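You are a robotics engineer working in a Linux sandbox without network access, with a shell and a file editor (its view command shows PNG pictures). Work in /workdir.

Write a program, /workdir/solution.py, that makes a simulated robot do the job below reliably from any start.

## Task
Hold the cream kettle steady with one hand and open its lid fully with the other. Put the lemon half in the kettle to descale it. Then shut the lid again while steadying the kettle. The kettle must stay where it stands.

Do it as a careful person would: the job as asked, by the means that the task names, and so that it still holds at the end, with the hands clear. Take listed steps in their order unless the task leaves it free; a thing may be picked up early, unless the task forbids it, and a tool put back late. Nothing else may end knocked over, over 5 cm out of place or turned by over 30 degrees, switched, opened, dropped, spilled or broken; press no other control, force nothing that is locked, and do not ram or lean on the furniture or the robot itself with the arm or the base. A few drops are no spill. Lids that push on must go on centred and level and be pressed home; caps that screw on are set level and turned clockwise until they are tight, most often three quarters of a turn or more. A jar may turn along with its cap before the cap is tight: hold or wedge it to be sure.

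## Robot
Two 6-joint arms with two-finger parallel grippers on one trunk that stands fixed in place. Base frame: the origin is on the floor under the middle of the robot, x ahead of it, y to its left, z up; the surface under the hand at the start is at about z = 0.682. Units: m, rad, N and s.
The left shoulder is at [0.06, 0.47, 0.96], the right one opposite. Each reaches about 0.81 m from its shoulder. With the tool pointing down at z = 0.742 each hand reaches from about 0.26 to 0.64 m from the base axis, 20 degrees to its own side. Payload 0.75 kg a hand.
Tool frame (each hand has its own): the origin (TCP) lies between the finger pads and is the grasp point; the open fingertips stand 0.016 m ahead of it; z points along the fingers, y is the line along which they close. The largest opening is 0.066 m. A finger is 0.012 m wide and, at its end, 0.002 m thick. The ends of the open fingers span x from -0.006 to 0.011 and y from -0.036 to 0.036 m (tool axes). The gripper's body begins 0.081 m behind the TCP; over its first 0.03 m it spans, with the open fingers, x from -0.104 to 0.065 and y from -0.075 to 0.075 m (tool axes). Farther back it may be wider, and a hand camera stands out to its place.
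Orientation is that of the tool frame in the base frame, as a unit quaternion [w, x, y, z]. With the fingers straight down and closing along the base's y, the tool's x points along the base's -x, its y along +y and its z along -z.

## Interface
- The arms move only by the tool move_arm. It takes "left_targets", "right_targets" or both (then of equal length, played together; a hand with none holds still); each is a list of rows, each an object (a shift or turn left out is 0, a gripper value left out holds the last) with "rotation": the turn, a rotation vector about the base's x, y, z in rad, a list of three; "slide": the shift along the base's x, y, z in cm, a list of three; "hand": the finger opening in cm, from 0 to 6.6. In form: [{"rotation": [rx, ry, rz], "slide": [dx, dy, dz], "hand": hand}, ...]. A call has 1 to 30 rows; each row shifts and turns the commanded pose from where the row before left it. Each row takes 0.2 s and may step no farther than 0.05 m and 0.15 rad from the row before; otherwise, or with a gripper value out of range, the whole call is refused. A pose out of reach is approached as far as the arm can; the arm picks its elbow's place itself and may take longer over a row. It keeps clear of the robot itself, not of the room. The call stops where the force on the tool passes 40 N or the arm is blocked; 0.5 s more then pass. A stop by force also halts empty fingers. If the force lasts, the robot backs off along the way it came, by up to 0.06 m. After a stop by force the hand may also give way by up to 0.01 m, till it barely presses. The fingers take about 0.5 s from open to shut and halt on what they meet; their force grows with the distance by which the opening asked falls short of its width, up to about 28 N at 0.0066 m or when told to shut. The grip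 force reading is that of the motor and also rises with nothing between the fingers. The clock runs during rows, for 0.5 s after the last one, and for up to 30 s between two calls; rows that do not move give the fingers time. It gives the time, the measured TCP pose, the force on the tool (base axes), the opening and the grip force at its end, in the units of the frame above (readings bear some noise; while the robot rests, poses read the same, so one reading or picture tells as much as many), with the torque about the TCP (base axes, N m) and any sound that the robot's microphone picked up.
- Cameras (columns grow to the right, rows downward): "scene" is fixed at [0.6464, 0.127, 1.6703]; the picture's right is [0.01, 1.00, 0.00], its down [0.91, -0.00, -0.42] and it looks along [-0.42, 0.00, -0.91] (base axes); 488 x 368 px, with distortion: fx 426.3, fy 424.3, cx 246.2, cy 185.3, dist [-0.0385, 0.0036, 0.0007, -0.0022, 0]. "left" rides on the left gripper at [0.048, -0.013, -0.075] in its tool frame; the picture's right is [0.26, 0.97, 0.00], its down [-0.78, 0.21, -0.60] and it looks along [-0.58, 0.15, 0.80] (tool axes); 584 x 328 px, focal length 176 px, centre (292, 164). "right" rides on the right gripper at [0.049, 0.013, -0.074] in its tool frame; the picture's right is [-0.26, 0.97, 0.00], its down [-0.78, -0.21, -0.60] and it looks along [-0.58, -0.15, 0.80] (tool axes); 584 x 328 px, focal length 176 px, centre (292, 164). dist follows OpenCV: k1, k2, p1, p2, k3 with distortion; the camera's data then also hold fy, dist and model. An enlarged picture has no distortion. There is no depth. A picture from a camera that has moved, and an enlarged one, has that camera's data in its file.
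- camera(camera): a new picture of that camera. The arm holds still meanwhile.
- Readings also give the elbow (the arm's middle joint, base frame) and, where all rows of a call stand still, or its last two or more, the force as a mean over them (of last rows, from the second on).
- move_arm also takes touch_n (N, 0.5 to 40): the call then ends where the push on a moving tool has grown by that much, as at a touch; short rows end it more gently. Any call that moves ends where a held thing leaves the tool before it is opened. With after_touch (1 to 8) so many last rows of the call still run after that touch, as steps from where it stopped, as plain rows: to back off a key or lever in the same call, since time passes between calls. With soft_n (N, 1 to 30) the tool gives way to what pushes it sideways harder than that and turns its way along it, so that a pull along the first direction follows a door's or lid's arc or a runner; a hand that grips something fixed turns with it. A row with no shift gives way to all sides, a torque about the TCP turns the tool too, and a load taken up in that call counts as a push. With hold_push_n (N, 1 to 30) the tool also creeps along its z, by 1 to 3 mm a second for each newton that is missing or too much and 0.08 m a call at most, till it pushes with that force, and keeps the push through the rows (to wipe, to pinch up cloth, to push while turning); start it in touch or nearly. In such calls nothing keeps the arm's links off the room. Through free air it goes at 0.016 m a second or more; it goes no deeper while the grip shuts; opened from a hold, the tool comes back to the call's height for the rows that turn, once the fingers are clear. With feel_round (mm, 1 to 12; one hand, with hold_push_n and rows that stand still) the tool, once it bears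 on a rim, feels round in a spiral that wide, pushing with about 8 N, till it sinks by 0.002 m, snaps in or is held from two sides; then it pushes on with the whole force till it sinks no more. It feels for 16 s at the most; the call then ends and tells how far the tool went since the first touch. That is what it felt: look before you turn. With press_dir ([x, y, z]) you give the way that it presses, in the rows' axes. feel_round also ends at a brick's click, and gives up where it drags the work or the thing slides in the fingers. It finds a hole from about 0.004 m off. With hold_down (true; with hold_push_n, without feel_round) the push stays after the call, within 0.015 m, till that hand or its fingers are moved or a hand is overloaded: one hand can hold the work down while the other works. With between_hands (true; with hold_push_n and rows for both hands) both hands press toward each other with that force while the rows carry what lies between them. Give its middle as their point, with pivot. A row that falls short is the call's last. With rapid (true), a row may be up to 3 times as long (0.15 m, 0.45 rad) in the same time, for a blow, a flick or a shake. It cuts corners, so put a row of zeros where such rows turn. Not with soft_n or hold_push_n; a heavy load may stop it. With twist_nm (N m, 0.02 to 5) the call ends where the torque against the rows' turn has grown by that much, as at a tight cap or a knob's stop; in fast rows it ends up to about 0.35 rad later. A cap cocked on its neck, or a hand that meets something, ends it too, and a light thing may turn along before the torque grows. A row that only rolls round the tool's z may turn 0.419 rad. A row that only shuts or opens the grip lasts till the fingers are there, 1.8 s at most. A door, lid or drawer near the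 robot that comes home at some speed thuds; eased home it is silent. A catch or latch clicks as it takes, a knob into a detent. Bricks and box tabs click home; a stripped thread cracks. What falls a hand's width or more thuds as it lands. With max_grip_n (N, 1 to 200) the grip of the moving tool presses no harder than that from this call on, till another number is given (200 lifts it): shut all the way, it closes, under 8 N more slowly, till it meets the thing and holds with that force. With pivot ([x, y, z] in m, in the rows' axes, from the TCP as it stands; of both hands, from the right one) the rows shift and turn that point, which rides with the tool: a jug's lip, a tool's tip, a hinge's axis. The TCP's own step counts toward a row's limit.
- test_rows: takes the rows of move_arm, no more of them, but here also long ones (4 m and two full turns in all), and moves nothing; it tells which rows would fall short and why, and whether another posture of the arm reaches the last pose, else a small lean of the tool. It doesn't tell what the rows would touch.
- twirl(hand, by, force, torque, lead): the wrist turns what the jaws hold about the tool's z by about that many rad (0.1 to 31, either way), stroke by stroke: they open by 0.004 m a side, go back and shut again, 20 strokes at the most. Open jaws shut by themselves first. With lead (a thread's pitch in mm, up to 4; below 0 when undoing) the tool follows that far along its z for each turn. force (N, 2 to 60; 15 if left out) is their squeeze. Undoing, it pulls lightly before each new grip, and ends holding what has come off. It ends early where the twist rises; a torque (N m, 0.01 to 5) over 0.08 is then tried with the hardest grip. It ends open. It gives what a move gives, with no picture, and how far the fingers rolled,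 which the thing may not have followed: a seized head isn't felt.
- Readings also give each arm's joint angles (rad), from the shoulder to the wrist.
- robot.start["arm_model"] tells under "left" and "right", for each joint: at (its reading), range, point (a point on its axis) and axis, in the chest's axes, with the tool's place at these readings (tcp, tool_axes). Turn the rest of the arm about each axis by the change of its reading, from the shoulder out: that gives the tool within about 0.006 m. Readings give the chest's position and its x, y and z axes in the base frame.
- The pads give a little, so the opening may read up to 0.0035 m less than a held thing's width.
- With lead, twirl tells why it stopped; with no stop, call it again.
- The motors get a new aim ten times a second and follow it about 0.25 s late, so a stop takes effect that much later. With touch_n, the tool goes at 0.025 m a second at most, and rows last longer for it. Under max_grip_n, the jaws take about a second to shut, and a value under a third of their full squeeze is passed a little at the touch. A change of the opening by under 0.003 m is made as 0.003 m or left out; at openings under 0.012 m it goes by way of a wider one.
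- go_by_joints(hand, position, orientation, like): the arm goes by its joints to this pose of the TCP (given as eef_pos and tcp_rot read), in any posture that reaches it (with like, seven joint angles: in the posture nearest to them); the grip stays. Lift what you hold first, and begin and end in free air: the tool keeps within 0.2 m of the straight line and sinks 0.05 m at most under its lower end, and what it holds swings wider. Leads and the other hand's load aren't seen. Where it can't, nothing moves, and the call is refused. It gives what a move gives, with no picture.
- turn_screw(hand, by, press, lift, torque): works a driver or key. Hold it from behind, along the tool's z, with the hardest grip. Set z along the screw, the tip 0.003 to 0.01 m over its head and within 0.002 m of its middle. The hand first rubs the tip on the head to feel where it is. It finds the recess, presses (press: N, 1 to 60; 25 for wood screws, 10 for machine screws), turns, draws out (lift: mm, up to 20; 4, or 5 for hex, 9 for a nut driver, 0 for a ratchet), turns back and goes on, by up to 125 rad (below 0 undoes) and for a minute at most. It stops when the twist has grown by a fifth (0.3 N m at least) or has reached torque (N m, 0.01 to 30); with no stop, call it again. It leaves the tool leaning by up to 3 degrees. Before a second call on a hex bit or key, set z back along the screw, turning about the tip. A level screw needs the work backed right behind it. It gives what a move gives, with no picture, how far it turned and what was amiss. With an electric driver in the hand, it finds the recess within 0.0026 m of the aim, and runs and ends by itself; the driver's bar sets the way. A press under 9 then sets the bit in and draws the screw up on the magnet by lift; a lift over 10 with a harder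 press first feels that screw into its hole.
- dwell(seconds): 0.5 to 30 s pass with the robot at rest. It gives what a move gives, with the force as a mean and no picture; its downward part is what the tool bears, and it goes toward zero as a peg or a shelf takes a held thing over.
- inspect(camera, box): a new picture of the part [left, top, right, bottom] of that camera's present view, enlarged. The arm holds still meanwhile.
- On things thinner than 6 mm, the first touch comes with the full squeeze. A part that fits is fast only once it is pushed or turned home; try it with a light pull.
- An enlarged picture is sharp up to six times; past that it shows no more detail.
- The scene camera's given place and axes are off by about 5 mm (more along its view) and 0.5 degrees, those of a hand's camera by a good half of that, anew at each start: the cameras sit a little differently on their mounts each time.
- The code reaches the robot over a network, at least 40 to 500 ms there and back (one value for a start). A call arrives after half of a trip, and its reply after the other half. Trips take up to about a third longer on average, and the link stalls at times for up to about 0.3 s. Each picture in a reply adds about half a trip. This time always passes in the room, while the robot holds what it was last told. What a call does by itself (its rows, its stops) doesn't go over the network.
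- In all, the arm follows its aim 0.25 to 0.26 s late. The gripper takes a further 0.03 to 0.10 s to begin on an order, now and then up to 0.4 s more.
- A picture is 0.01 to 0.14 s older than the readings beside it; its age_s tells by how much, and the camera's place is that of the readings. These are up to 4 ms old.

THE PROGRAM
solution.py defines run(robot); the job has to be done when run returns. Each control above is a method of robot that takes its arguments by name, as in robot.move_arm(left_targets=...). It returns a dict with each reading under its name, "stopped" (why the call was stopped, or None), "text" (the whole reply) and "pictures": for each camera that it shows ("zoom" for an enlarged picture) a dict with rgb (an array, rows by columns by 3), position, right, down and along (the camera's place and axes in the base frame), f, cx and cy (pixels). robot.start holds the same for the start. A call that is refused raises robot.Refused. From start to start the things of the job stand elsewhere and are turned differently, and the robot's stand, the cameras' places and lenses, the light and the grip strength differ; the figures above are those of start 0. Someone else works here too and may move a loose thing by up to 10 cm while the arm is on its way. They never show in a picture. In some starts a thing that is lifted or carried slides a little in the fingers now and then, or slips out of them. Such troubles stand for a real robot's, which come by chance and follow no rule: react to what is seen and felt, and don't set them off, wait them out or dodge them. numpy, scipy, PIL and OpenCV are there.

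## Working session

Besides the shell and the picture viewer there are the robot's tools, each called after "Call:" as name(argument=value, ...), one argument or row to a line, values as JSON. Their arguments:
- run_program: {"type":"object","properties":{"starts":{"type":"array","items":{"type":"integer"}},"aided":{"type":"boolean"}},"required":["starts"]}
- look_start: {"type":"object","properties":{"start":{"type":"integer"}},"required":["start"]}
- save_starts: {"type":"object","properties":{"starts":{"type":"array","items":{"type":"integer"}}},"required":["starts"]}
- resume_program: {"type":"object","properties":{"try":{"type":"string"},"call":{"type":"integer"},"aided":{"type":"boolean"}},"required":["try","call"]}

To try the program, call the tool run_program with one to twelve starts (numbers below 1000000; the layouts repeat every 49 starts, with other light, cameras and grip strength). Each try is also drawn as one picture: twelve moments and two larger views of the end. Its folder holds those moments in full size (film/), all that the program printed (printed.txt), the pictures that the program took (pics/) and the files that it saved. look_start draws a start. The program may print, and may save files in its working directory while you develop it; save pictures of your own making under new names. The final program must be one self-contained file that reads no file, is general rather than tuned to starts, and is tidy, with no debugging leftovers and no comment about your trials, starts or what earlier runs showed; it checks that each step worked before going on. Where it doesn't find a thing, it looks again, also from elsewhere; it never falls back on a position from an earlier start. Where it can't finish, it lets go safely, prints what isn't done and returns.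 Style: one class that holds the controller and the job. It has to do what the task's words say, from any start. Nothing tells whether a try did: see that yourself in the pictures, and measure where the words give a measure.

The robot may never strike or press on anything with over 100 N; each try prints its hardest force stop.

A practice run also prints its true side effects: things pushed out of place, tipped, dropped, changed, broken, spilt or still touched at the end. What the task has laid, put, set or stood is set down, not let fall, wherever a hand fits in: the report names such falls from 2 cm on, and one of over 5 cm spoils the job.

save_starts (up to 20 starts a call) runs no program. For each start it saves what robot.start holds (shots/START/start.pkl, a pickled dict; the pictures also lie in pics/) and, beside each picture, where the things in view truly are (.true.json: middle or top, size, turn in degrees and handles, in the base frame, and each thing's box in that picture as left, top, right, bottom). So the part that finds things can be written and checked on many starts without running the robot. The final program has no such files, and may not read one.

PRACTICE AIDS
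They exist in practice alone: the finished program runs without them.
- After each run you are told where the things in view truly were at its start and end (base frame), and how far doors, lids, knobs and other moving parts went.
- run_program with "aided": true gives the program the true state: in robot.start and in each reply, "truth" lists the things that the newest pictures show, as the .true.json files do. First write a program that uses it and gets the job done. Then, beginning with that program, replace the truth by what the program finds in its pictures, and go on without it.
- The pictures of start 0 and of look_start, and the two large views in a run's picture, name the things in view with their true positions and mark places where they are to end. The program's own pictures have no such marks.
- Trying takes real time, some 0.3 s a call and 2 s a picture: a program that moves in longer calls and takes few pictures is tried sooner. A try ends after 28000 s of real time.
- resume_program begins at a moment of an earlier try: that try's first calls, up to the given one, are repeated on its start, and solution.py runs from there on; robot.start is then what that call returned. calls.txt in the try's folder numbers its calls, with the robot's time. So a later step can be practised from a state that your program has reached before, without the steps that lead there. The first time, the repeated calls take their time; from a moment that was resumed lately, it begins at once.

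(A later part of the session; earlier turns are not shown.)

View /tmp/m.png

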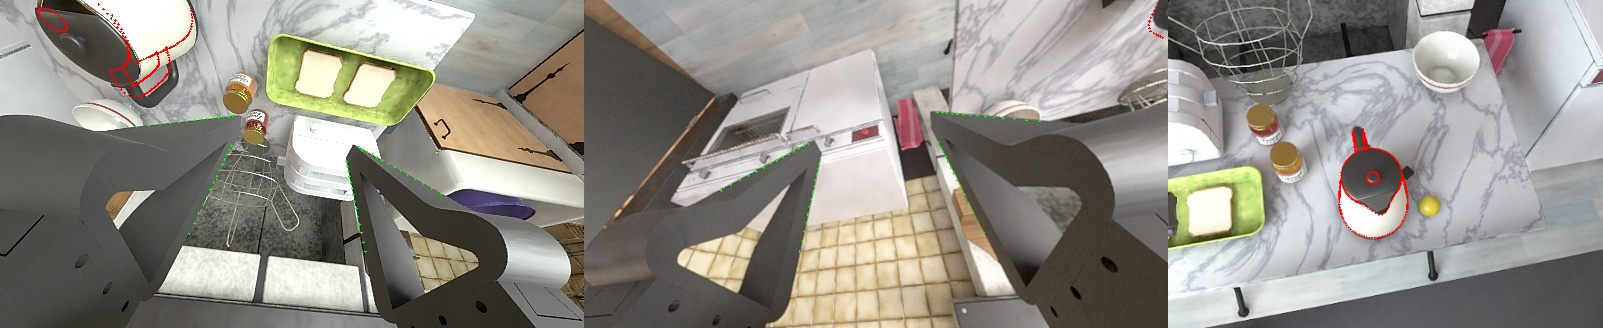

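```bash
cd /workdir; wc -l src/*.py; cat src/d_job.py
```

```text
  248 src/a_geometry.py
  388 src/b_planner.py
  359 src/c_vision.py
  680 src/d_job.py
   73 src/e_debug.py
 1748 total
# ---------------------------------------------------------------- the job

PARK = {hand: inverse(hand, np.array([0.3, 0.45 * SIDE[hand], 1.1]), spin(1, np.pi - 0.29), 1) for hand in HANDS}
DRIFT = np.array([0.002, 0.003, 0.003, 0.005, 0.005, 0.005])  # of the joints' errors between two looks
ROW_SHARES = np.array([12.5, 12.5, 12.5, 12.5, 12.5, 7.5])  # rows for each joint's turn by a radian
LONGEST_SWING = np.array([0.6, 0.6, 0.6, 0.9, 0.6, 1.6])  # of each joint in one move by the joints
SPOUT_GRIP_N, LEMON_GRIP_N, FULL_GRIP_N = 8.0, 10.0, 200.0  # the spout slips out of a hard grip


def mirrored(hand, joints):
    """The left arm counts its rolling joints the other way round."""
    return joints * np.where([True, False, False, True, False, True], -SIDE[hand], 1.0)


def believable(found):
    """The more of an outline a picture shows, the less it can match by chance."""
    return found.count >= 24 and found.score > 0.22 + 0.8 / np.sqrt(found.count) and found.surprise < 60


class KettleJob:
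    """The controller of both arms, the estimate of the scene, and the steps of the job."""

    def __init__(self, robot):
        self.robot = robot
        self.mean, self.cov = np.zeros(len(STATE_SPREAD)), np.diag(STATE_SPREAD ** 2)
        self.joints, self.gap, self.force = {}, {}, {}
        self.clicks = 0  # heard since the lid's catch was last freed
        self.read(robot.start)
        self.aim = dict(self.joints)  # the commanded joints
        self.gripped_at = {}  # the joints at which each hand closed on what it holds
        self.near = set()  # the hands that are within the standoff of a thing
        self.carrier = self.carried_from = None  # the hand that has the lemon, and its joints at the pick
        self.left_over_mouth = False  # whether the lemon last left the fingers above the open kettle
        self.failed = []  # the plans whose grip a hand could not get to
        self.plan = self.overview = None

    # ------------------------------------------------------------ moving

    def read(self, reply):
        for hand in HANDS:
            self.joints[hand] = mirrored(hand, np.delete(reply[hand + "_joint angles"], 2))
            self.gap[hand] = reply[hand + "_finger_gap"]
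            self.force[hand] = np.linalg.norm(reply[hand + "_ft_force"])
        self.clicks += sum(line.startswith("heard") and "click" in line for line in reply["text"].splitlines())
        stopped = reply["stopped"]
        if stopped:
            self.forget_aims()
        if stopped and "left the tool" in stopped:
            self.lose_hold("left" if "(left" in stopped else "right")
        return stopped

    def forget_aims(self):
        """After a stop the robot commands both arms to where they are."""
        self.aim = {hand: joints + lag(hand, joints)[0] for hand, joints in self.joints.items()}

    def stopped_late(self):
        """Close to its force limit the robot may still stop once the call has ended."""
        if max(self.force.values()) < 36.0:
            return False
        if not self.read(self.robot.dwell(seconds=1.0)) and max(self.force.values()) > 28.0:
            return False
        self.forget_aims()
        return True

    def lose_hold(self, hand):
        self.gripped_at.pop(hand, None)
        if hand == self.carrier:
            self.release_lemon(DROP_GAP)
        raise RuntimeError("the %s hand lost its hold" % hand)

    def posture(self, hand):
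        return self.joints[hand] + self.mean[SLACK[hand]]

    def tool(self, hand):
        return forward(hand, self.posture(hand))[:2]

    def balls(self, hand):
        return arm_balls(hand, self.posture(hand), self.gap[hand])

    def at_kettle(self, pose):
        return to_base(self.mean[KETTLE], *pose)

    def strain(self, hand):
        """How far something holds the tool back, beyond what weight and friction explain."""
        joints = self.joints[hand]
        sag, play = lag(hand, joints)
        lead = self.aim[hand] - joints - sag
        return jacobian(hand, joints) @ (lead - np.clip(lead, -play, play))

    def drive(self, hand, goals, pace):
        """Command the joints through these readings, ahead by their lag; tells whether the arm was stopped."""
        aims, here = [self.aim[hand]], self.joints[hand]
        for goal in goals:
            (sag, play), step = lag(hand, goal), goal - here
            moving = np.abs(step) > 0.0015
            aim = goal + sag + np.where(moving, np.sign(step) * play, np.clip(aims[-1] - goal - sag, -play, play))
            start = np.clip(aims[-1], *np.sort([aim - step * moving, aim], axis=0))
            here = np.where(moving, goal, here)
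            for first, last, stride in ((aims[-1], start, 0.03), (start, aim, pace)):
                length = np.linalg.norm(np.subtract(*forward(hand, np.array([first, last]))[0]))
                count = max(length / stride, np.abs(last - first) @ ROW_SHARES)
                aims += list(np.linspace(first, last, int(count + (0.5 if last is start else 1.0)) + 1)[1:])
        self.aim[hand] = aims[-1]
        positions, turns = forward(hand, np.array(aims))[:2]
        rows = [{"slide": (100 * slide).tolist(), "rotation": turn_between(before, after).tolist()}
                for slide, before, after in zip(np.diff(positions, axis=0), turns, turns[1:])]
        for first in range(0, len(rows), 30):
            if self.read(self.robot.move_arm(**{hand + "_targets": rows[first:first + 30]})) or self.stopped_late():
                return True
        return False

    def readings_for(self, hand, position, turn):
        """The joint readings that truly bring the tool to these poses in the present posture."""
        here = self.posture(hand)
        joints = inverse(hand, position, turn, np.sign(here[4]))
        if np.isnan(joints).any():
            raise RuntimeError("the %s hand cannot reach that far" % hand)
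        return self.joints[hand] + (joints - here + np.pi) % (2 * np.pi) - np.pi

    def follow(self, hand, position, turn, pace=0.008):
        """Lead the tool through these poses; where it touches something, the soft joints give way."""
        self.drive_through(hand, self.readings_for(hand, position, turn).reshape(-1, 6), pace)

    def drive_through(self, hand, goals, pace):
        for _ in range(6):
            if not self.drive(hand, goals, pace):
                return
            if not self.stretched(hand):
                break
            goals = goals[min(np.abs(goals - self.joints[hand]).sum(1).argmin() + 1, len(goals) - 1):]
        raise RuntimeError("the %s arm was stopped" % hand)

    def stretched(self, hand):
        """Near full reach the joints' friction alone can read as a force that stops a move."""
        return np.linalg.norm(forward(hand, self.joints[hand])[3] - SHOULDER[hand]) > 0.54

    def move(self, hand, position, turn, within=0.01, pace=0.015):
        """Go straight to a pose and correct what is left over, unless something is in the way."""
        start, start_turn = self.tool(hand)
        shares = np.linspace(0.0, 1.0, int(np.linalg.norm(position - start) / 0.03) + 2)[1:, None]
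        turns = Rotation.from_rotvec(shares * turn_between(start_turn, turn)).as_matrix() @ start_turn
        self.follow(hand, start + shares * (position - start), turns, pace)
        for _ in range(3):
            miss = position - self.tool(hand)[0]
            if np.linalg.norm(miss) < within or np.linalg.norm(self.strain(hand)) > 0.004:
                break
            step = np.linalg.solve(jacobian(hand, self.posture(hand))[:, :3], miss)
            self.drive(hand, [self.joints[hand] + np.pad(np.clip(step, -0.03, 0.03), (0, 3))], pace)
        if np.linalg.norm(position - self.tool(hand)[0]) > within + 0.008:
            raise RuntimeError("the %s hand did not get to its place" % hand)

    def lean(self, hand, force):
        """Push on what the hand grips with this force, given in kettle axes.

        Should the thing yield, the arm would spring sideways too, so half of that is taken up beforehand.
        """
        rest = self.gripped_at[hand]
        moves = spin(2, -self.mean[2]) @ jacobian(hand, rest)
        sideways = moves[1] / STIFFNESS @ moves.T
        force = force - 0.5 * Y * (sideways @ force) / sideways[1]
        return self.drive(hand, [rest + force @ moves / STIFFNESS], 0.004)

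    def ease(self, hand):
        """Stop pushing, and leave the arm where it is."""
        self.drive(hand, [self.joints[hand]], 0.004)

    def set_gap(self, hand, gap, grip_n=FULL_GRIP_N):
        self.read(self.robot.move_arm(**{hand + "_targets": [{"hand": 100 * gap}]}, max_grip_n=grip_n))

    def grip(self, hand, thing, least, most, grip_n=FULL_GRIP_N):
        self.set_gap(hand, 0.0, grip_n)
        if not least < self.gap[hand] < most:
            raise RuntimeError("the %s hand missed the %s" % (hand, thing))
        self.gripped_at[hand] = self.joints[hand]

    def routes(self, hand, target):
        """Ways through two raised postures to the target that keep clear of everything, best first."""
        start = self.posture(hand)
        lift, fold, turn = grid([0.0, 0.2, 0.45], [0.0, 0.7], SIDE[hand] * np.array([0.0, 0.35, -0.2]))
        detours = np.pad(np.c_[turn, -lift, fold * lift], ((0, 0), (0, 3)))
        vias = [np.vstack([end + detours, np.r_[PARK[hand][:3], end[3:]]]) for end in (start, target)]
        routes = np.array([[start, first, second, target] for first in vias[0] for second in vias[1]])
        legs = np.diff(routes, axis=1)
        samples = routes[:, :3, None] + np.linspace(0.0, 1.0, 12)[:, None] * legs[:, :, None]
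        balls = arm_balls(hand, samples, self.gap[hand])
        room = np.minimum(clearance(balls, self.mean[KETTLE], self.mean[LID]), room_between(balls, self.balls(OTHER[hand])))
        room = (room - LEMON_RADIUS * (BALLS < 2) * (hand == self.carrier)).min(-1)
        lengths = np.linalg.norm(legs * [3.0, 3.0, 2.0, 1.0, 1.0, 0.5], axis=-1)
        cost = (lengths * (1 + shortfall(room, 0.06, 0.012).mean(-1))).sum(1)
        needed = min(0.015, room[0, 0, 0] - 0.003, room[0, -1, -1] - 0.003)
        clear = (room.min((1, 2)) > needed) & (limit_room(routes[:, 1:3]).min(1) > -0.15)
        return [routes[k] for k in np.argsort(cost) if clear[k]]

    def swing_to(self, hand, joints):
        """One short move by the joints to these readings."""
        sag, play = lag(hand, joints)
        aim = np.clip(joints + sag + np.sign(joints - self.joints[hand]) * play, JOINT_LOW + 0.02, JOINT_HIGH - 0.02)
        position, turn = forward(hand, aim)[:2]
        stopped = self.read(self.robot.go_by_joints(
            hand=hand, position=position.tolist(), orientation=np.roll(Rotation.from_matrix(turn).as_quat(), 1).tolist(),
            like=np.insert(mirrored(hand, aim), 2, 0.0).tolist()))
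        if stopped:
            raise RuntimeError("the %s arm was stopped on its way" % hand)
        self.aim[hand] = aim

    def travel(self, hand, target):
        """Go round the kettle and the other arm to a posture."""
        for choice, stride in enumerate((1.0, 0.5, 0.7, 0.35)):
            routes = self.routes(hand, target)
            if not routes:
                break
            route = routes[min(4 * (choice // 2), len(routes) - 1)] - self.mean[SLACK[hand]]
            if hand == self.carrier:
                return self.drive_through(hand, resample(route, 13)[1:], 0.025)
            try:
                for start, end in zip(route, route[1:]):
                    count = int(np.ceil((np.abs(end - start) / LONGEST_SWING).max() / stride - 0.01))
                    for joints in np.linspace(start, end, count + 1)[1:]:
                        self.swing_to(hand, joints)
                return
            except self.robot.Refused:
                continue
        raise RuntimeError("no free way for the %s arm" % hand)

    def back_off(self, hand, distance=STANDOFF):
        if hand in self.near:
            self.move(hand, *backed(*self.tool(hand), distance))
            self.near.discard(hand)

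    def let_go(self, hand):
        """Give up what the hand holds without a jolt, and draw the hand back."""
        if hand == self.carrier:
            self.put_back(hand)
        if hand in self.gripped_at:
            self.drive(hand, [self.gripped_at.pop(hand)], 0.004)
        if self.gap[hand] < HANDLE_GAP - 0.004:
            self.set_gap(hand, HANDLE_GAP)
        self.back_off(hand)

    def park(self, hand):
        self.let_go(hand)
        if np.abs(self.posture(hand) - PARK[hand]).max() > 0.2:
            self.travel(hand, PARK[hand])

    # ------------------------------------------------------------ seeing

    def view(self, camera, picture=None):
        """A picture together with the arms' readings and the balls that may hide things in it."""
        joints, gaps, carrier = dict(self.joints), dict(self.gap), self.carrier

        def obstacles(state):
            centres, radii = [], []
            for hand in HANDS:
                posture = joints[hand] + state[SLACK[hand]]
                shown = BALLS < (2 * len(FINGER_BALLS) if hand == camera else len(BALLS))
                centres.append(arm_balls(hand, posture, gaps[hand])[shown])
                radii.append(BALL_RADII[shown])
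                if hand == carrier:
                    centres.append([forward(hand, posture)[0]])
                    radii.append([LEMON_RADIUS + 0.004])
            return np.concatenate(centres), np.concatenate(radii)

        picture = picture or self.robot.camera(camera=camera)["pictures"][camera]
        return SimpleNamespace(camera=camera, picture=picture, joints=joints.get(camera), gap=gaps.get(camera),
                               obstacles=obstacles)

    def close_view(self, point, radius):
        """An enlarged scene picture of the space round a point."""
        whole = SimpleNamespace(camera="scene", picture=self.robot.start["pictures"]["scene"])
        spots = pixels(self.mean, whole, point + radius * np.vstack([np.eye(3), -np.eye(3)]))
        size = np.array(whole.picture["rgb"].shape[1::-1])
        low = np.clip(spots.min(0), 0, size - 40)
        box = np.r_[low, np.clip(spots.max(0), low + 40, size)].astype(int).tolist()
        return self.view("scene", self.robot.inspect(camera="scene", box=box)["pictures"]["zoom"])

    def doubt(self, part, spread):
        indices = np.arange(len(self.mean))[part]
        self.cov[indices, indices] += np.square(spread)

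    def adopt(self, found):
        if believable(found):
            self.mean, self.cov = found.mean, (found.cov + found.cov.T) / 2
        return believable(found)

    def assume_lid(self, angle, spread=0.005):
        self.mean, self.cov = loosened(self.mean, self.cov, LID, angle, spread)

    def look(self, hand, model=kettle_outline):
        """Correct the estimate from a picture of this hand's camera; tells whether the thing is there."""
< truncated lines 297-357 >
...en or np.linalg.norm(pose()[0] - planned) > 0.03:
                return False
            self.near.add(hand)
            self.move(hand, *backed(*pose(), distance), within=0.0025 + distance / 10)
        return True

    def approach_kettle(self, plan, pose, gap, distances):
        if not self.approach(plan, lambda: self.at_kettle(pose), gap, distances):
            raise RuntimeError("the %s hand does not see the kettle where it was" % plan.hand)

    # ------------------------------------------------------------ the steps

    def survey(self):
        """Find the kettle, move the arms aside and measure their errors against it."""
        pictures = self.robot.start["pictures"]
        for hand in HANDS:
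            self.adopt(fit(self.mean, self.cov, self.view(hand, pictures[hand]), finger_outline))
        self.mean[KETTLE] = [0.45, 0.1, 0.0]
        self.adopt(search_kettle(self.mean, self.cov, self.view("scene", pictures["scene"])))
        for hand in HANDS:
            self.park(hand)
            self.adopt(fit(self.mean, self.cov, self.view(hand), finger_outline))
        self.overview = self.view("scene")
        self.find_kettle()

    def find_kettle(self):
        if not self.search(search_kettle):
            raise RuntimeError("the kettle was not found")
        if not self.lid_is_open():
            self.assume_lid(np.clip(self.mean[LID], 0.0, AJAR), 0.02)
        self.plan = plan_lid(self.mean[KETTLE])
        if self.plan is None:
            raise RuntimeError("the kettle's handle and lid are out of reach")

    def hold_kettle(self):
        plan = self.plan.hold
        if plan.hand in self.gripped_at:
            return
        self.park(OTHER[plan.hand])
        if self.plan.by_spout:
            self.approach_kettle(plan, spout_pose(plan.grip), SPOUT_GAP, (0.035, 0.012, 0.0))
            self.grip(plan.hand, "spout", 0.005, 0.03, SPOUT_GRIP_N)
        else:
            self.approach_kettle(plan, handle_pose(plan.grip), HANDLE_GAP, (0.035, 0.0))
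            self.grip(plan.hand, "handle", 0.014, 0.032)
        self.doubt(KETTLE, [0.002, 0.002, 0.02])
        self.steady(0.0)

    def steady(self, pull):
        """Bear down on the kettle, the harder the more the other hand pulls at the lid."""
        inward = 0.0 if self.plan.by_spout else -1.5 - 0.3 * pull
        self.lean(self.plan.hold.hand, [inward, 0.0, -5.0 - 0.8 * pull])

    def grip_knob(self, lid):
        plan = self.plan.knob
        standoff = SimpleNamespace(hand=plan.hand, joints=plan.joints[::-1] if lid > 1.0 else plan.joints)
        self.approach_kettle(standoff, knob_pose(plan.grip, lid), KNOB_GAP, (0.03, 0.0))
        self.grip(plan.hand, "knob", 0.015, 0.03)

    def swing_lid(self, start, end):
        """Lead the lid by its knob a stretch at a time, giving way where the hinge holds the hand off its arc."""
        hand = self.plan.knob.hand
        lids = np.linspace(start, end, int(abs(end - start) / 0.08) + 2)
        positions, turns = self.at_kettle(knob_pose(self.plan.knob.grip, lids))
        for first in range(1, len(lids), 4):
            off, along = self.tool(hand)[0] - positions[first - 1], unit(positions[first] - positions[first - 1])
            positions = positions + off - along * (off @ along)
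            self.follow(hand, positions[first:first + 4], turns[first:first + 4])
            self.gripped_at[hand] = self.joints[hand]
            if self.gap[hand] < 0.013:
                self.lose_hold(hand)
            if np.linalg.norm(self.strain(hand)) > 0.015:
                raise RuntimeError("the lid does not follow its knob")

    def free_catch(self):
        """Pull the knob up, harder by steps, till the lid comes."""
        hand = self.plan.knob.hand
        start = self.tool(hand)[0]
        for pull in np.arange(3.0, 34.0, 3.0):
            if pull > 6.0:
                self.steady(pull - 6.0)
            self.lean(hand, [0.1 * pull, 0.0, pull])
            if self.gap[hand] < 0.013:
                break
            if (self.tool(hand)[0] - start)[2] > 0.005:
                self.clicks = 0
                self.steady(0.0)
                return
        raise RuntimeError("the lid's catch did not give")

    def get_under_lid(self):
        """Slip the lower finger into the slot in front of the lid; where it is held back, aim lower or higher."""
        plan = self.plan.fork
        hand = plan.hand
        entry, under = fork_pose(plan.grip, FORK_LIDS[0], tip=SLOT), fork_pose(plan.grip, FORK_LIDS[0])
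        self.approach_kettle(plan, backed(*entry, 0.012), WIDE, (0.025, 0.0))
        for shift in (0.0, 0.003, -0.003, 0.006):
            shift = shift * plan.grip["flip"] * entry[1][:, 1]
            self.look(hand)
            self.move(hand, *self.at_kettle(backed(entry[0] + shift, entry[1], 0.006)), within=0.0015)
            inside = self.at_kettle((under[0] + shift, under[1]))
            self.follow(hand, *inside, 0.004)
            if (inside[0] - self.tool(hand)[0]) @ inside[1][:, 2] < 0.004:
                return
            self.move(hand, *self.at_kettle(backed(*entry, 0.014)))
        raise RuntimeError("the finger did not get under the lid")

    def lift_with_finger(self):
        """Lift the lid a stretch at a time; a fingertip that sticks to it is not forced on toward the hinge."""
        hand, grip = self.plan.fork.hand, dict(self.plan.fork.grip)
        for start, end in zip(FORK_LIDS, FORK_LIDS[1:]):
            self.follow(hand, *self.at_kettle(fork_pose(grip, np.linspace(start, end, 4)[1:])))
            toward_hinge = turned(spin(2, self.mean[2]) @ spin(1, end), X)
            if end > 0.0 and self.strain(hand) @ toward_hinge > 0.006:
                grip["lever"] = FIRST_LEVER
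        self.assume_lid(OPEN, 0.05)
        self.back_off(hand)

    def open_lid(self):
        if self.mean[LID] > 1.0:
            return
        opener = self.plan.knob.hand
        self.hold_kettle()
        self.grip_knob(self.mean[LID] if self.mean[LID] > AJAR / 2 else 0.0)
        self.free_catch()
        if self.plan.fork:
            self.swing_lid(UNLATCHED, AJAR + 0.03)
            self.assume_lid(AJAR, 0.02)
            self.let_go(opener)
            self.get_under_lid()
            self.lift_with_finger()
        else:
            self.swing_lid(0.1, OPEN + 0.02)
            self.assume_lid(OPEN, 0.05)
            self.let_go(opener)
        self.park(opener)
        if not self.lid_is_open():
            raise RuntimeError("the lid did not stay open")

    def pick_lemon(self, plan):
        """Tells whether the hand got the lemon."""
        hand = plan.hand
        if not self.approach(plan, lambda: raised(*lemon_pose(plan.grip, self.mean[LEMON]), 0.006), WIDE,
                             (0.04, 0.01, 0.0), lemon_outline):
            return False
        self.follow(hand, *lemon_pose(plan.grip, self.mean[LEMON]), 0.004)
        self.ease(hand)
        self.set_gap(hand, 0.0, LEMON_GRIP_N)
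        if not 0.04 < self.gap[hand] < 0.058:
            self.set_gap(hand, WIDE)
            return False
        self.carrier, self.carried_from = hand, self.posture(hand)
        return True

    def nudge_lemon(self, plan):
        if self.approach(plan, lambda: nudge_pose(plan.grip, self.mean[LEMON], 0.0), NUDGE_GAP,
                         (0.04, 0.01, 0.0), lemon_outline):
            self.follow(plan.hand, *nudge_pose(plan.grip, self.mean[LEMON], 1.0), 0.004)

    def check_lemon(self, hand):
        if self.gap[hand] < 0.018:
            self.lose_hold(hand)

    def release_lemon(self, gap):
        hand = self.carrier
        place = in_kettle_axes(self.mean[KETTLE], self.tool(hand)[0])
        self.carrier, self.left_over_mouth = None, np.linalg.norm(place[:2]) < RIM_RADIUS + 0.015
        self.set_gap(hand, gap)

    def put_back(self, hand):
        """Set the lemon down where it was picked up."""
        if self.gap[hand] < 0.018:
            return self.release_lemon(DROP_GAP)
        pose = forward(hand, self.carried_from)[:2]
        if np.linalg.norm(self.tool(hand)[0] - pose[0]) > 0.07:
            self.back_off(hand, 0.05)
            self.travel(hand, inverse(hand, *raised(*pose, 0.06), np.sign(self.carried_from[4])))
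        self.near.add(hand)
        self.move(hand, *raised(*pose, 0.005), within=0.004)
        self.follow(hand, *pose, 0.004)
        self.release_lemon(WIDE)

    def shift_lemon(self, plan):
        """Leave the lemon where it is easy to take; set on its edge, it rolls onto its peel."""
        hand = plan.hand
        positions, turns = shift_poses(plan.grip, self.mean[LEMON])
        self.follow(hand, positions[:-1], turns[:-1], 0.015)
        self.check_lemon(hand)
        self.follow(hand, positions[-1], turns[-1], 0.004)
        self.release_lemon(WIDE)

    def drop_lemon(self, plan):
        hand = plan.hand
        self.move(hand, *raised(*self.tool(hand), 0.06))
        self.near.discard(hand)
        self.check_lemon(hand)
        self.approach_kettle(plan, drop_pose(plan.grip, False), None, (0.04, 0.0))
        self.check_lemon(hand)
        self.look(hand)
        self.move(hand, *self.at_kettle(drop_pose(plan.grip)), within=0.003, pace=0.008)
        self.check_lemon(hand)
        self.release_lemon(DROP_GAP)
        self.read(self.robot.dwell(seconds=0.5))
        self.move(hand, *self.at_kettle(drop_pose(plan.grip, False)), within=0.004)

    def move_lemon(self):
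        """Take the lemon into the kettle or to a better place; tells whether it was let go in the kettle's mouth."""
        holder = self.plan.hold.hand
        plan = plan_lemon(self.mean[KETTLE], self.mean[LEMON], counter_corner(self.mean, self.overview),
                          holder if holder in self.gripped_at else None, self.balls(holder), self.failed)
        if plan is None:
            raise RuntimeError("the lemon is out of reach")
        hand, dropped = plan.pick.hand, False
        if not plan.holding:
            self.clear()
        if not self.lid_is_open():
            self.open_lid()
        elif "way" in plan.pick.grip:
            self.nudge_lemon(plan.pick)
        elif self.pick_lemon(plan.pick):
            try:
                if plan.drop:
                    self.drop_lemon(plan.drop)
                    dropped = True
                else:
                    self.shift_lemon(plan.pick)
            except RuntimeError as trouble:
                if self.carrier:
                    raise
                print("Setback with the lemon: %s" % trouble)
        if hand not in self.gripped_at:
            self.park(hand)
        return dropped

    def put_lemon_in(self):
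        """The water hides the lemon: it is in once it has left the fingers over the mouth and is not on the counter."""
        for _ in range(14):
            if not self.search(search_lemon):
                if self.left_over_mouth:
                    return
                raise RuntimeError("the lemon was not found")
            self.adopt(search_lemon(self.mean, self.cov, self.close_view(lemon_frame(self.mean[LEMON])[0], 0.08)))
            if self.move_lemon() and not self.adopt(search_lemon(self.mean, self.cov, self.view("scene"))):
                return
        raise RuntimeError("no hand could take the lemon to the kettle")

    def lower_with_fingers(self):
        """Hook the open lid with the upper finger, then let it ride down on the lower one, which keeps off the rim."""
        plan = self.plan.fork
        hand, gap = plan.hand, plan.grip["gap"]
        standoff = SimpleNamespace(hand=hand, joints=plan.joints[::-1])
        self.approach_kettle(standoff, backed(*fork_pose(plan.grip, OPEN, gap), 0.003), WIDE, (0.045, 0.0))
        self.set_gap(hand, gap)
        self.follow(hand, *self.at_kettle(fork_pose(plan.grip, np.linspace(OPEN, FORK_LIDS[-3], 8)[1:], gap)))
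        self.set_gap(hand, WIDE)
        self.follow(hand, *self.at_kettle(fork_pose(plan.grip, np.linspace(FORK_LIDS[-3], LET_DOWN, 10)[1:])))
        self.follow(hand, *self.at_kettle(fork_pose(plan.grip, FORK_LIDS[0], tip=ABOVE_SLOT)), 0.004)
        self.assume_lid(AJAR, 0.02)
        self.back_off(hand)
        if self.lid_is_open():
            raise RuntimeError("the finger did not hook the lid")

    def lower_by_knob(self):
        """Where the pads bind on the knob as it turns in them, the hand lets go so as to take it anew."""
        hand = self.plan.knob.hand
        self.grip_knob(OPEN)
        self.swing_lid(OPEN, AJAR + 0.02)
        if np.linalg.norm(self.strain(hand)) > 0.006:
            self.let_go(hand)

    def press_home(self):
        """Press the knob, harder by steps, till the catch clicks; a catch that has clicked before is spared."""
        hand, clicks = self.plan.knob.hand, self.clicks
        for push in np.arange(4.0, 14.0 if clicks else 35.0, 3.0):
            if self.lean(hand, [-0.2 * push, 0.0, -push]) or self.clicks > clicks:
                break
        self.gripped_at[hand] = self.joints[hand]

    def shut_lid(self):
        opener = self.plan.knob.hand
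        self.hold_kettle()
        if self.lid_is_open():
            self.lower_with_fingers() if self.plan.fork else self.lower_by_knob()
        if opener not in self.gripped_at:
            self.assume_lid(AJAR, 0.02)
            self.grip_knob(AJAR)
        self.press_home()
        self.let_go(opener)
        if self.lid_angle(opener, AJAR / 2, 0.03) > AJAR / 2 and not self.clicks:
            raise RuntimeError("the lid did not latch")
        self.assume_lid(0.0)

    def clear(self):
        for hand in self.hands_in_leaving_order():
            self.park(hand)

    def recover(self):
        """Let go of everything and take stock."""
        self.clear()
        if self.plan:
            self.find_kettle()

    def run(self):
        steps = [("find the kettle", self.survey), ("open the lid", self.open_lid),
                 ("put the lemon half in the kettle", self.put_lemon_in), ("shut the lid", self.shut_lid),
                 ("move the hands clear", self.clear)]
        setbacks = 0
        while steps and setbacks < 6:
            try:
                if setbacks:
                    self.recover()
                while steps:
                    steps[0][1]()
                    steps.pop(0)
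            except (RuntimeError, self.robot.Refused) as trouble:
                print("Setback while trying to %s: %s" % (steps[0][0], trouble))
                setbacks += 1
        if steps:
            self.give_up()
        print("Not done: " + ", ".join(name for name, _ in steps) if steps else "Done.")

    def give_up(self):
        for hand in self.hands_in_leaving_order():
            try:
                self.park(hand)
            except (RuntimeError, self.robot.Refused) as trouble:
                print("The %s hand is not clear: %s" % (hand, trouble))


def run(robot):
    KettleJob(robot).run()
```

```bash
cd /workdir; cat src/a_geometry.py; cat build.sh; cat dev/sub.py
```

```text
"""Steady a kettle, open its lid, put a lemon half in it and shut the lid again.

One hand holds the kettle's handle. The other swings the lid by its knob or, where it cannot reach
behind the open lid, frees the catch by the knob and lifts the lid from below with one finger.
Outline models matched to the pictures give the places of the things and the errors of the arms.

Kettle axes: the origin is on the counter under the middle of the body, x points to the handle,
y runs along the hinge and z is up. Units are m, rad and N.
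"""
from types import SimpleNamespace

import cv2
import numpy as np
from scipy.spatial.distance import cdist
from scipy.spatial.transform import Rotation

# ---------------------------------------------------------------- the robot

HANDS = ("left", "right")
OTHER = {"left": "right", "right": "left"}
SIDE = {"left": 1.0, "right": -1.0}
SHOULDER = {hand: np.array([0.06, 0.47 * SIDE[hand], 0.96]) for hand in HANDS}
UPPER_ARM = np.array([0.06, 0.0, 0.3])
FOREARM, TOOL = 0.3, 0.2
JOINT_LOW = np.array([-3.054, -1.815, 0.035, -3.054, -1.833, -3.054])
JOINT_HIGH = np.array([3.054, 1.222, 3.107, 3.054, 2.199, 3.054])
STIFFNESS = np.array([110.0, 145.0, 200.0, 40.0, 40.0, 10.0])  # N m / rad
WIDE = 0.066
FINGERTIP, PAD_MIDDLE = 0.015, 0.0025  # along the tool's z and x
COUNTER = 0.682
CLUTTER_TOP, CLUTTER_BACK = 0.79, 0.72  # the arms keep above and in front of the other things
BOARD_FRONT, BOARD_TOP = 0.18, 0.833  # the board that carries the arms
X, Y, Z = np.eye(3)

# Balls that fill a finger from its tip back, as x, y beyond the pad, z and radius in tool axes.
FINGER_BALLS = np.array(
    [[0.001, 0.002, 0.011, 0.005]]
    + [[side * x, y, z, radius] for x, y, z, radius in (
        (0.006, 0.004, 0.0, 0.005), (0.010, 0.007, -0.015, 0.007),
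        (0.013, 0.011, -0.032, 0.011), (0.016, 0.015, -0.055, 0.017)) for side in (1, -1)])
PALM_BALLS = np.array(
    [[x, y, -0.089, 0.021] for x in (-0.014, 0.014) for y in (-0.06, -0.03, 0.0, 0.03, 0.06)]
    + [[0.05, y, -0.086, 0.021] for y in (-0.014, 0.014)]
    + [[-0.008, y, -0.12, 0.035] for y in (-0.015, 0.015)]
    + [[x, y, z, 0.017] for x, z in ((-0.091, -0.104), (-0.075, -0.118)) for y in (-0.0105, 0.0105)]
    + [[-0.055, 0.0, -0.115, 0.025], [0.0, 0.0, -0.16, 0.04]])
BALL_RADII = np.r_[np.repeat(FINGER_BALLS[:, 3], 2), PALM_BALLS[:, 3], np.full(9, 0.047)]
BALLS = np.arange(len(BALL_RADII))  # the fingers' come first, in pairs from the tips back

# ---------------------------------------------------------------- the things

BODY_HEIGHTS = np.array([0.0134, 0.05, 0.11, 0.1915])
BODY_RADII = np.array([0.0775, 0.0769, 0.0664, 0.0598])
RIM_RADIUS, RIM_TOP = 0.0576, 0.196
LID_RADIUS, LID_FRONT, LID_BOTTOM, LID_TOP = 0.0584, -0.047, 0.1925, 0.204
HINGE = np.array([0.0615, 0.0, 0.199])
KNOB, KNOB_RADIUS = np.array([-0.0135, 0.0, 0.2225]), 0.0118
SPOUT, SPOUT_RADIUS = np.array([-0.064, 0.0, 0.183]), 0.014
SWITCH, SWITCH_RADIUS = np.array([0.054, -0.0935, 0.022]), 0.025
HANDLE_RADIUS = 0.0108
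HANDLE_KNOTS = np.array([[0.055, 0.1758], [0.08, 0.1795], [0.1048, 0.1781], [0.1132, 0.173],
                         [0.1182, 0.1647], [0.122, 0.1412], [0.1251, 0.0896], [0.1211, 0.0575],
                         [0.1135, 0.0485], [0.1015, 0.0441], [0.07, 0.0394]])
AJAR, OPEN = np.radians(2.9), np.radians(82.0)  # resting on the catch; against the stop
LEMON_RADIUS = 0.026


# ---------------------------------------------------------------- geometry

def unit(vectors):
    vectors = np.asarray(vectors, float)
    return vectors / np.maximum(np.linalg.norm(vectors, axis=-1, keepdims=True), 1e-12)


def spin(axis, angle):
    """Rotation matrices about the x, y or z axis (0, 1, 2) for an array of angles."""
    angle = np.asarray(angle, float)
    a, b = (axis + 1) % 3, (axis + 2) % 3
    turn = np.zeros(angle.shape + (3, 3))
    turn[..., axis, axis] = 1.0
    turn[..., a, a] = turn[..., b, b] = np.cos(angle)
    turn[..., b, a] = np.sin(angle)
    turn[..., a, b] = -np.sin(angle)
    return turn


def turned(turn, vectors):
    return (turn @ np.asarray(vectors, float)[..., None])[..., 0]


def turn_between(start, end):
    return Rotation.from_matrix(end @ start.T).as_rotvec()


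def resample(curve, count):
    """Evenly spaced points along a polyline."""
    length = np.r_[0.0, np.cumsum(np.linalg.norm(np.diff(curve, axis=0), axis=1))]
    at = np.linspace(0.0, length[-1], count)
    return np.stack([np.interp(at, length, column) for column in curve.T], axis=1)


HANDLE = resample(np.insert(HANDLE_KNOTS, 1, 0.0, axis=1), 46)
HANDLE_TANGENTS = unit(np.gradient(HANDLE, axis=0))


def swung(points, angle):
    """Where points of the shut lid lie when the lid is open by this angle."""
    return HINGE + turned(spin(1, angle), points - HINGE)


def cut_side_up(lemon):
    return lemon[4] > 0.5


def lemon_frame(lemon):
    """The middle of the lemon's cut side and its axes, z toward the dome.

    A lemon is given by x, y, its lean about x and y, and 1 if its cut side is up or else 0.
    """
    x, y, about_x, about_y, up = lemon
    return np.array([x, y, COUNTER + up * LEMON_RADIUS]), spin(1, about_y) @ spin(0, about_x + up * np.pi)


def tool_turn(azimuth, elevation, flip, across=Z):
    """The tool's axes when it comes from this direction and closes at right angles to `across`."""
    z = -np.stack(np.broadcast_arrays(np.cos(elevation) * np.cos(azimuth),
                                      np.cos(elevation) * np.sin(azimuth), np.sin(elevation)), -1)
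    y = unit(np.cross(across, z)) * np.asarray(flip)[..., None]
    return np.stack([np.cross(y, z), y, z], axis=-1)


def grid(*axes):
    return [values.ravel() for values in np.meshgrid(*axes, indexing="ij")]


# ---------------------------------------------------------------- kinematics

def forward(hand, joints):
    """The TCP, the tool's axes, the elbow and the wrist for joint vectors."""
    waist, shoulder, elbow, roll, pitch, twist = np.moveaxis(joints, -1, 0)
    turn = spin(2, waist) @ spin(1, shoulder)
    elbow_at = SHOULDER[hand] + turn @ UPPER_ARM
    turn = turn @ spin(1, elbow)
    wrist_at = elbow_at + FOREARM * turn[..., 2]
    turn = turn @ spin(2, roll) @ spin(1, pitch) @ spin(2, twist)
    return wrist_at + TOOL * turn[..., 2], turn, elbow_at, wrist_at


def inverse(hand, position, turn, bend):
    """Joint vectors for tool poses, the wrist bent to this side (1 or -1); NaN out of reach."""
    wrist = position - TOOL * turn[..., 2] - SHOULDER[hand]
    upper, crook = np.linalg.norm(UPPER_ARM), np.arctan2(UPPER_ARM[0], UPPER_ARM[2])
    cosine = ((wrist ** 2).sum(-1) - upper ** 2 - FOREARM ** 2) / (2 * upper * FOREARM)
    fold = np.arccos(np.where(np.abs(cosine) <= 1, cosine, np.nan))
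    waist = np.arctan2(wrist[..., 1], wrist[..., 0])
    lean = (np.arctan2(np.hypot(wrist[..., 0], wrist[..., 1]), wrist[..., 2])
            - np.arctan2(FOREARM * np.sin(fold), upper + FOREARM * np.cos(fold)))
    rest = np.swapaxes(spin(2, waist) @ spin(1, lean + fold), -1, -2) @ turn
    return np.stack([waist, lean - crook, fold + crook,
                     np.arctan2(bend * rest[..., 1, 2], bend * rest[..., 0, 2]),
                     bend * np.arccos(np.clip(rest[..., 2, 2], -1, 1)),
                     np.arctan2(bend * rest[..., 2, 1], -bend * rest[..., 2, 0])], axis=-1)


def jacobian(hand, joints):
    """How the TCP moves with each joint."""
    moved = forward(hand, joints + 1e-6 * np.eye(6))[0]
    return (moved - forward(hand, joints)[0]).T / 1e-6


def lag(hand, joints):
    """How far each joint's command leads its reading: a share for the weight, and friction's either way."""
    position, turn, elbow, wrist = forward(hand, joints)
    outward = turned(spin(2, joints[0]), X)
    about_elbow = (0.8 * wrist + 0.9 * (position - 0.1 * turn[:, 2]) - 1.7 * elbow) @ outward
    about_shoulder = about_elbow + 2.7 * (elbow - SHOULDER[hand]) @ outward
    return (np.array([0.0, -0.0028 - 0.0242 * about_shoulder, 0.0015 - 0.0125 * about_elbow, 0.0, -0.0007, 0.0]),
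            np.array([0.0035, 0.0098 + 0.0109 * about_shoulder, 0.0088, 0.003, 0.005, 0.003]))


def limit_room(joints):
    return np.minimum(joints - JOINT_LOW, JOINT_HIGH - joints).min(-1)


# ---------------------------------------------------------------- clearances

def arm_balls(hand, joints, gap):
    """Centres of the balls (see BALL_RADII) that fill the gripper and the arm."""
    position, turn, elbow, wrist = forward(hand, joints)
    sides = np.tile([1.0, -1.0], len(FINGER_BALLS))[:, None]
    fingers = np.repeat(FINGER_BALLS[:, :3], 2, axis=0) * (X + Z + sides * Y)
    fingers = fingers + sides * Y * np.broadcast_to(gap, joints.shape[:-1])[..., None, None] / 2
    palm = np.broadcast_to(PALM_BALLS[:, :3], joints.shape[:-1] + (len(PALM_BALLS), 3))
    gripper = np.concatenate([fingers, palm], -2) @ np.swapaxes(turn, -1, -2) + position[..., None, :]
    links = [wrist + (elbow - wrist) * share for share in np.linspace(0.0, 1.0, 7)]
    links += [elbow + (SHOULDER[hand] - elbow) * share for share in (0.25, 0.5)]
    return np.concatenate([gripper, np.stack(links, -2)], -2)


def nearest(points, centres, radii):
    """The distance from each point to the nearest of these balls."""
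    flat = points.reshape(-1, 3)
    parts = np.array_split(flat, len(flat) // 5000 + 1)
    return np.concatenate([(cdist(part, centres) - radii).min(1) for part in parts]).reshape(points.shape[:-1])


def kettle_distance(points, lid):
    """Distance from points in kettle axes to the kettle with its lid at this angle."""
    radius, height = np.hypot(points[..., 0], points[..., 1]), points[..., 2]
    wall = np.hypot(radius - np.interp(height, BODY_HEIGHTS, BODY_RADII),
                    np.maximum(height - RIM_TOP, 0.0))
    shut = swung(points, -np.asarray(lid))
    beside = np.maximum(np.hypot(shut[..., 0], shut[..., 1]) - LID_RADIUS, LID_FRONT - shut[..., 0])
    beyond = np.maximum(shut[..., 2] - LID_TOP, LID_BOTTOM - shut[..., 2])
    disc = np.hypot(np.maximum(beside, 0.0), np.maximum(beyond, 0.0))
    return np.min([wall, disc, nearest(points, HANDLE[::2], HANDLE_RADIUS), nearest(shut, [KNOB], KNOB_RADIUS),
                   nearest(points, [SPOUT, SWITCH], [SPOUT_RADIUS, SWITCH_RADIUS])], axis=0)


def room_distance(points):
    """Distance to the counter, the robot's board and the space left to the other things."""
    x, y, z = np.moveaxis(points, -1, 0)
    board = np.hypot(np.maximum(x - BOARD_FRONT, 0.0), np.maximum(z - BOARD_TOP, 0.0))
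    outside = np.maximum(np.minimum(0.17 - y, 0.63 - x), 0.0)
    clutter = np.hypot(outside, np.maximum(z - CLUTTER_TOP, 0.0))
    return np.min([z - COUNTER, board, clutter, CLUTTER_BACK - x], axis=0)


def in_kettle_axes(kettle, points):
    """Points of the base frame in the axes of a kettle given by its x, y and yaw."""
    return (points - [kettle[0], kettle[1], COUNTER]) @ spin(2, kettle[2])


def clearance(balls, kettle, lid, on_kettle=False, on_counter=False):
    """The room between each of an arm's balls and the kettle or the furniture, but for those meant to touch."""
    from_kettle = kettle_distance(in_kettle_axes(kettle, balls), np.asarray(lid)[..., None])
    return np.minimum(from_kettle + on_kettle, room_distance(balls) + on_counter) - BALL_RADII


def room_between(balls, others):
    """The room between each of an arm's balls and the other arm's."""
    return nearest(balls, others, BALL_RADII) - BALL_RADII


def shortfall(value, wanted, scale):
    return (np.maximum(wanted - value, 0.0) / scale) ** 2


#!/bin/bash
cd /workdir
cat src/a_geometry.py src/b_planner.py src/c_vision.py src/d_job.py > solution.py
[ "$1" = final ] || cat src/e_debug.py >> solution.py
python -c "import solution"
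def sub(f,a,b):
    f='/workdir/src/'+{'a':'a_geometry','b':'b_planner','c':'c_vision','d':'d_job','e':'e_debug'}[f]+'.py'
    s=open(f).read(); assert s.count(a)==1,(f,s.count(a),a); open(f,'w').write(s.replace(a,b))
def between(f,a,b,new):
    f='/workdir/src/'+{'a':'a_geometry','b':'b_planner','c':'c_vision','d':'d_job','e':'e_debug'}[f]+'.py'
    s=open(f).read(); assert s.count(a)==1,(f,s.count(a),a); i=s.index(a); j=s.index(b,i+1) if b else len(s); open(f,'w').write(s[:i]+new+s[j:])
```

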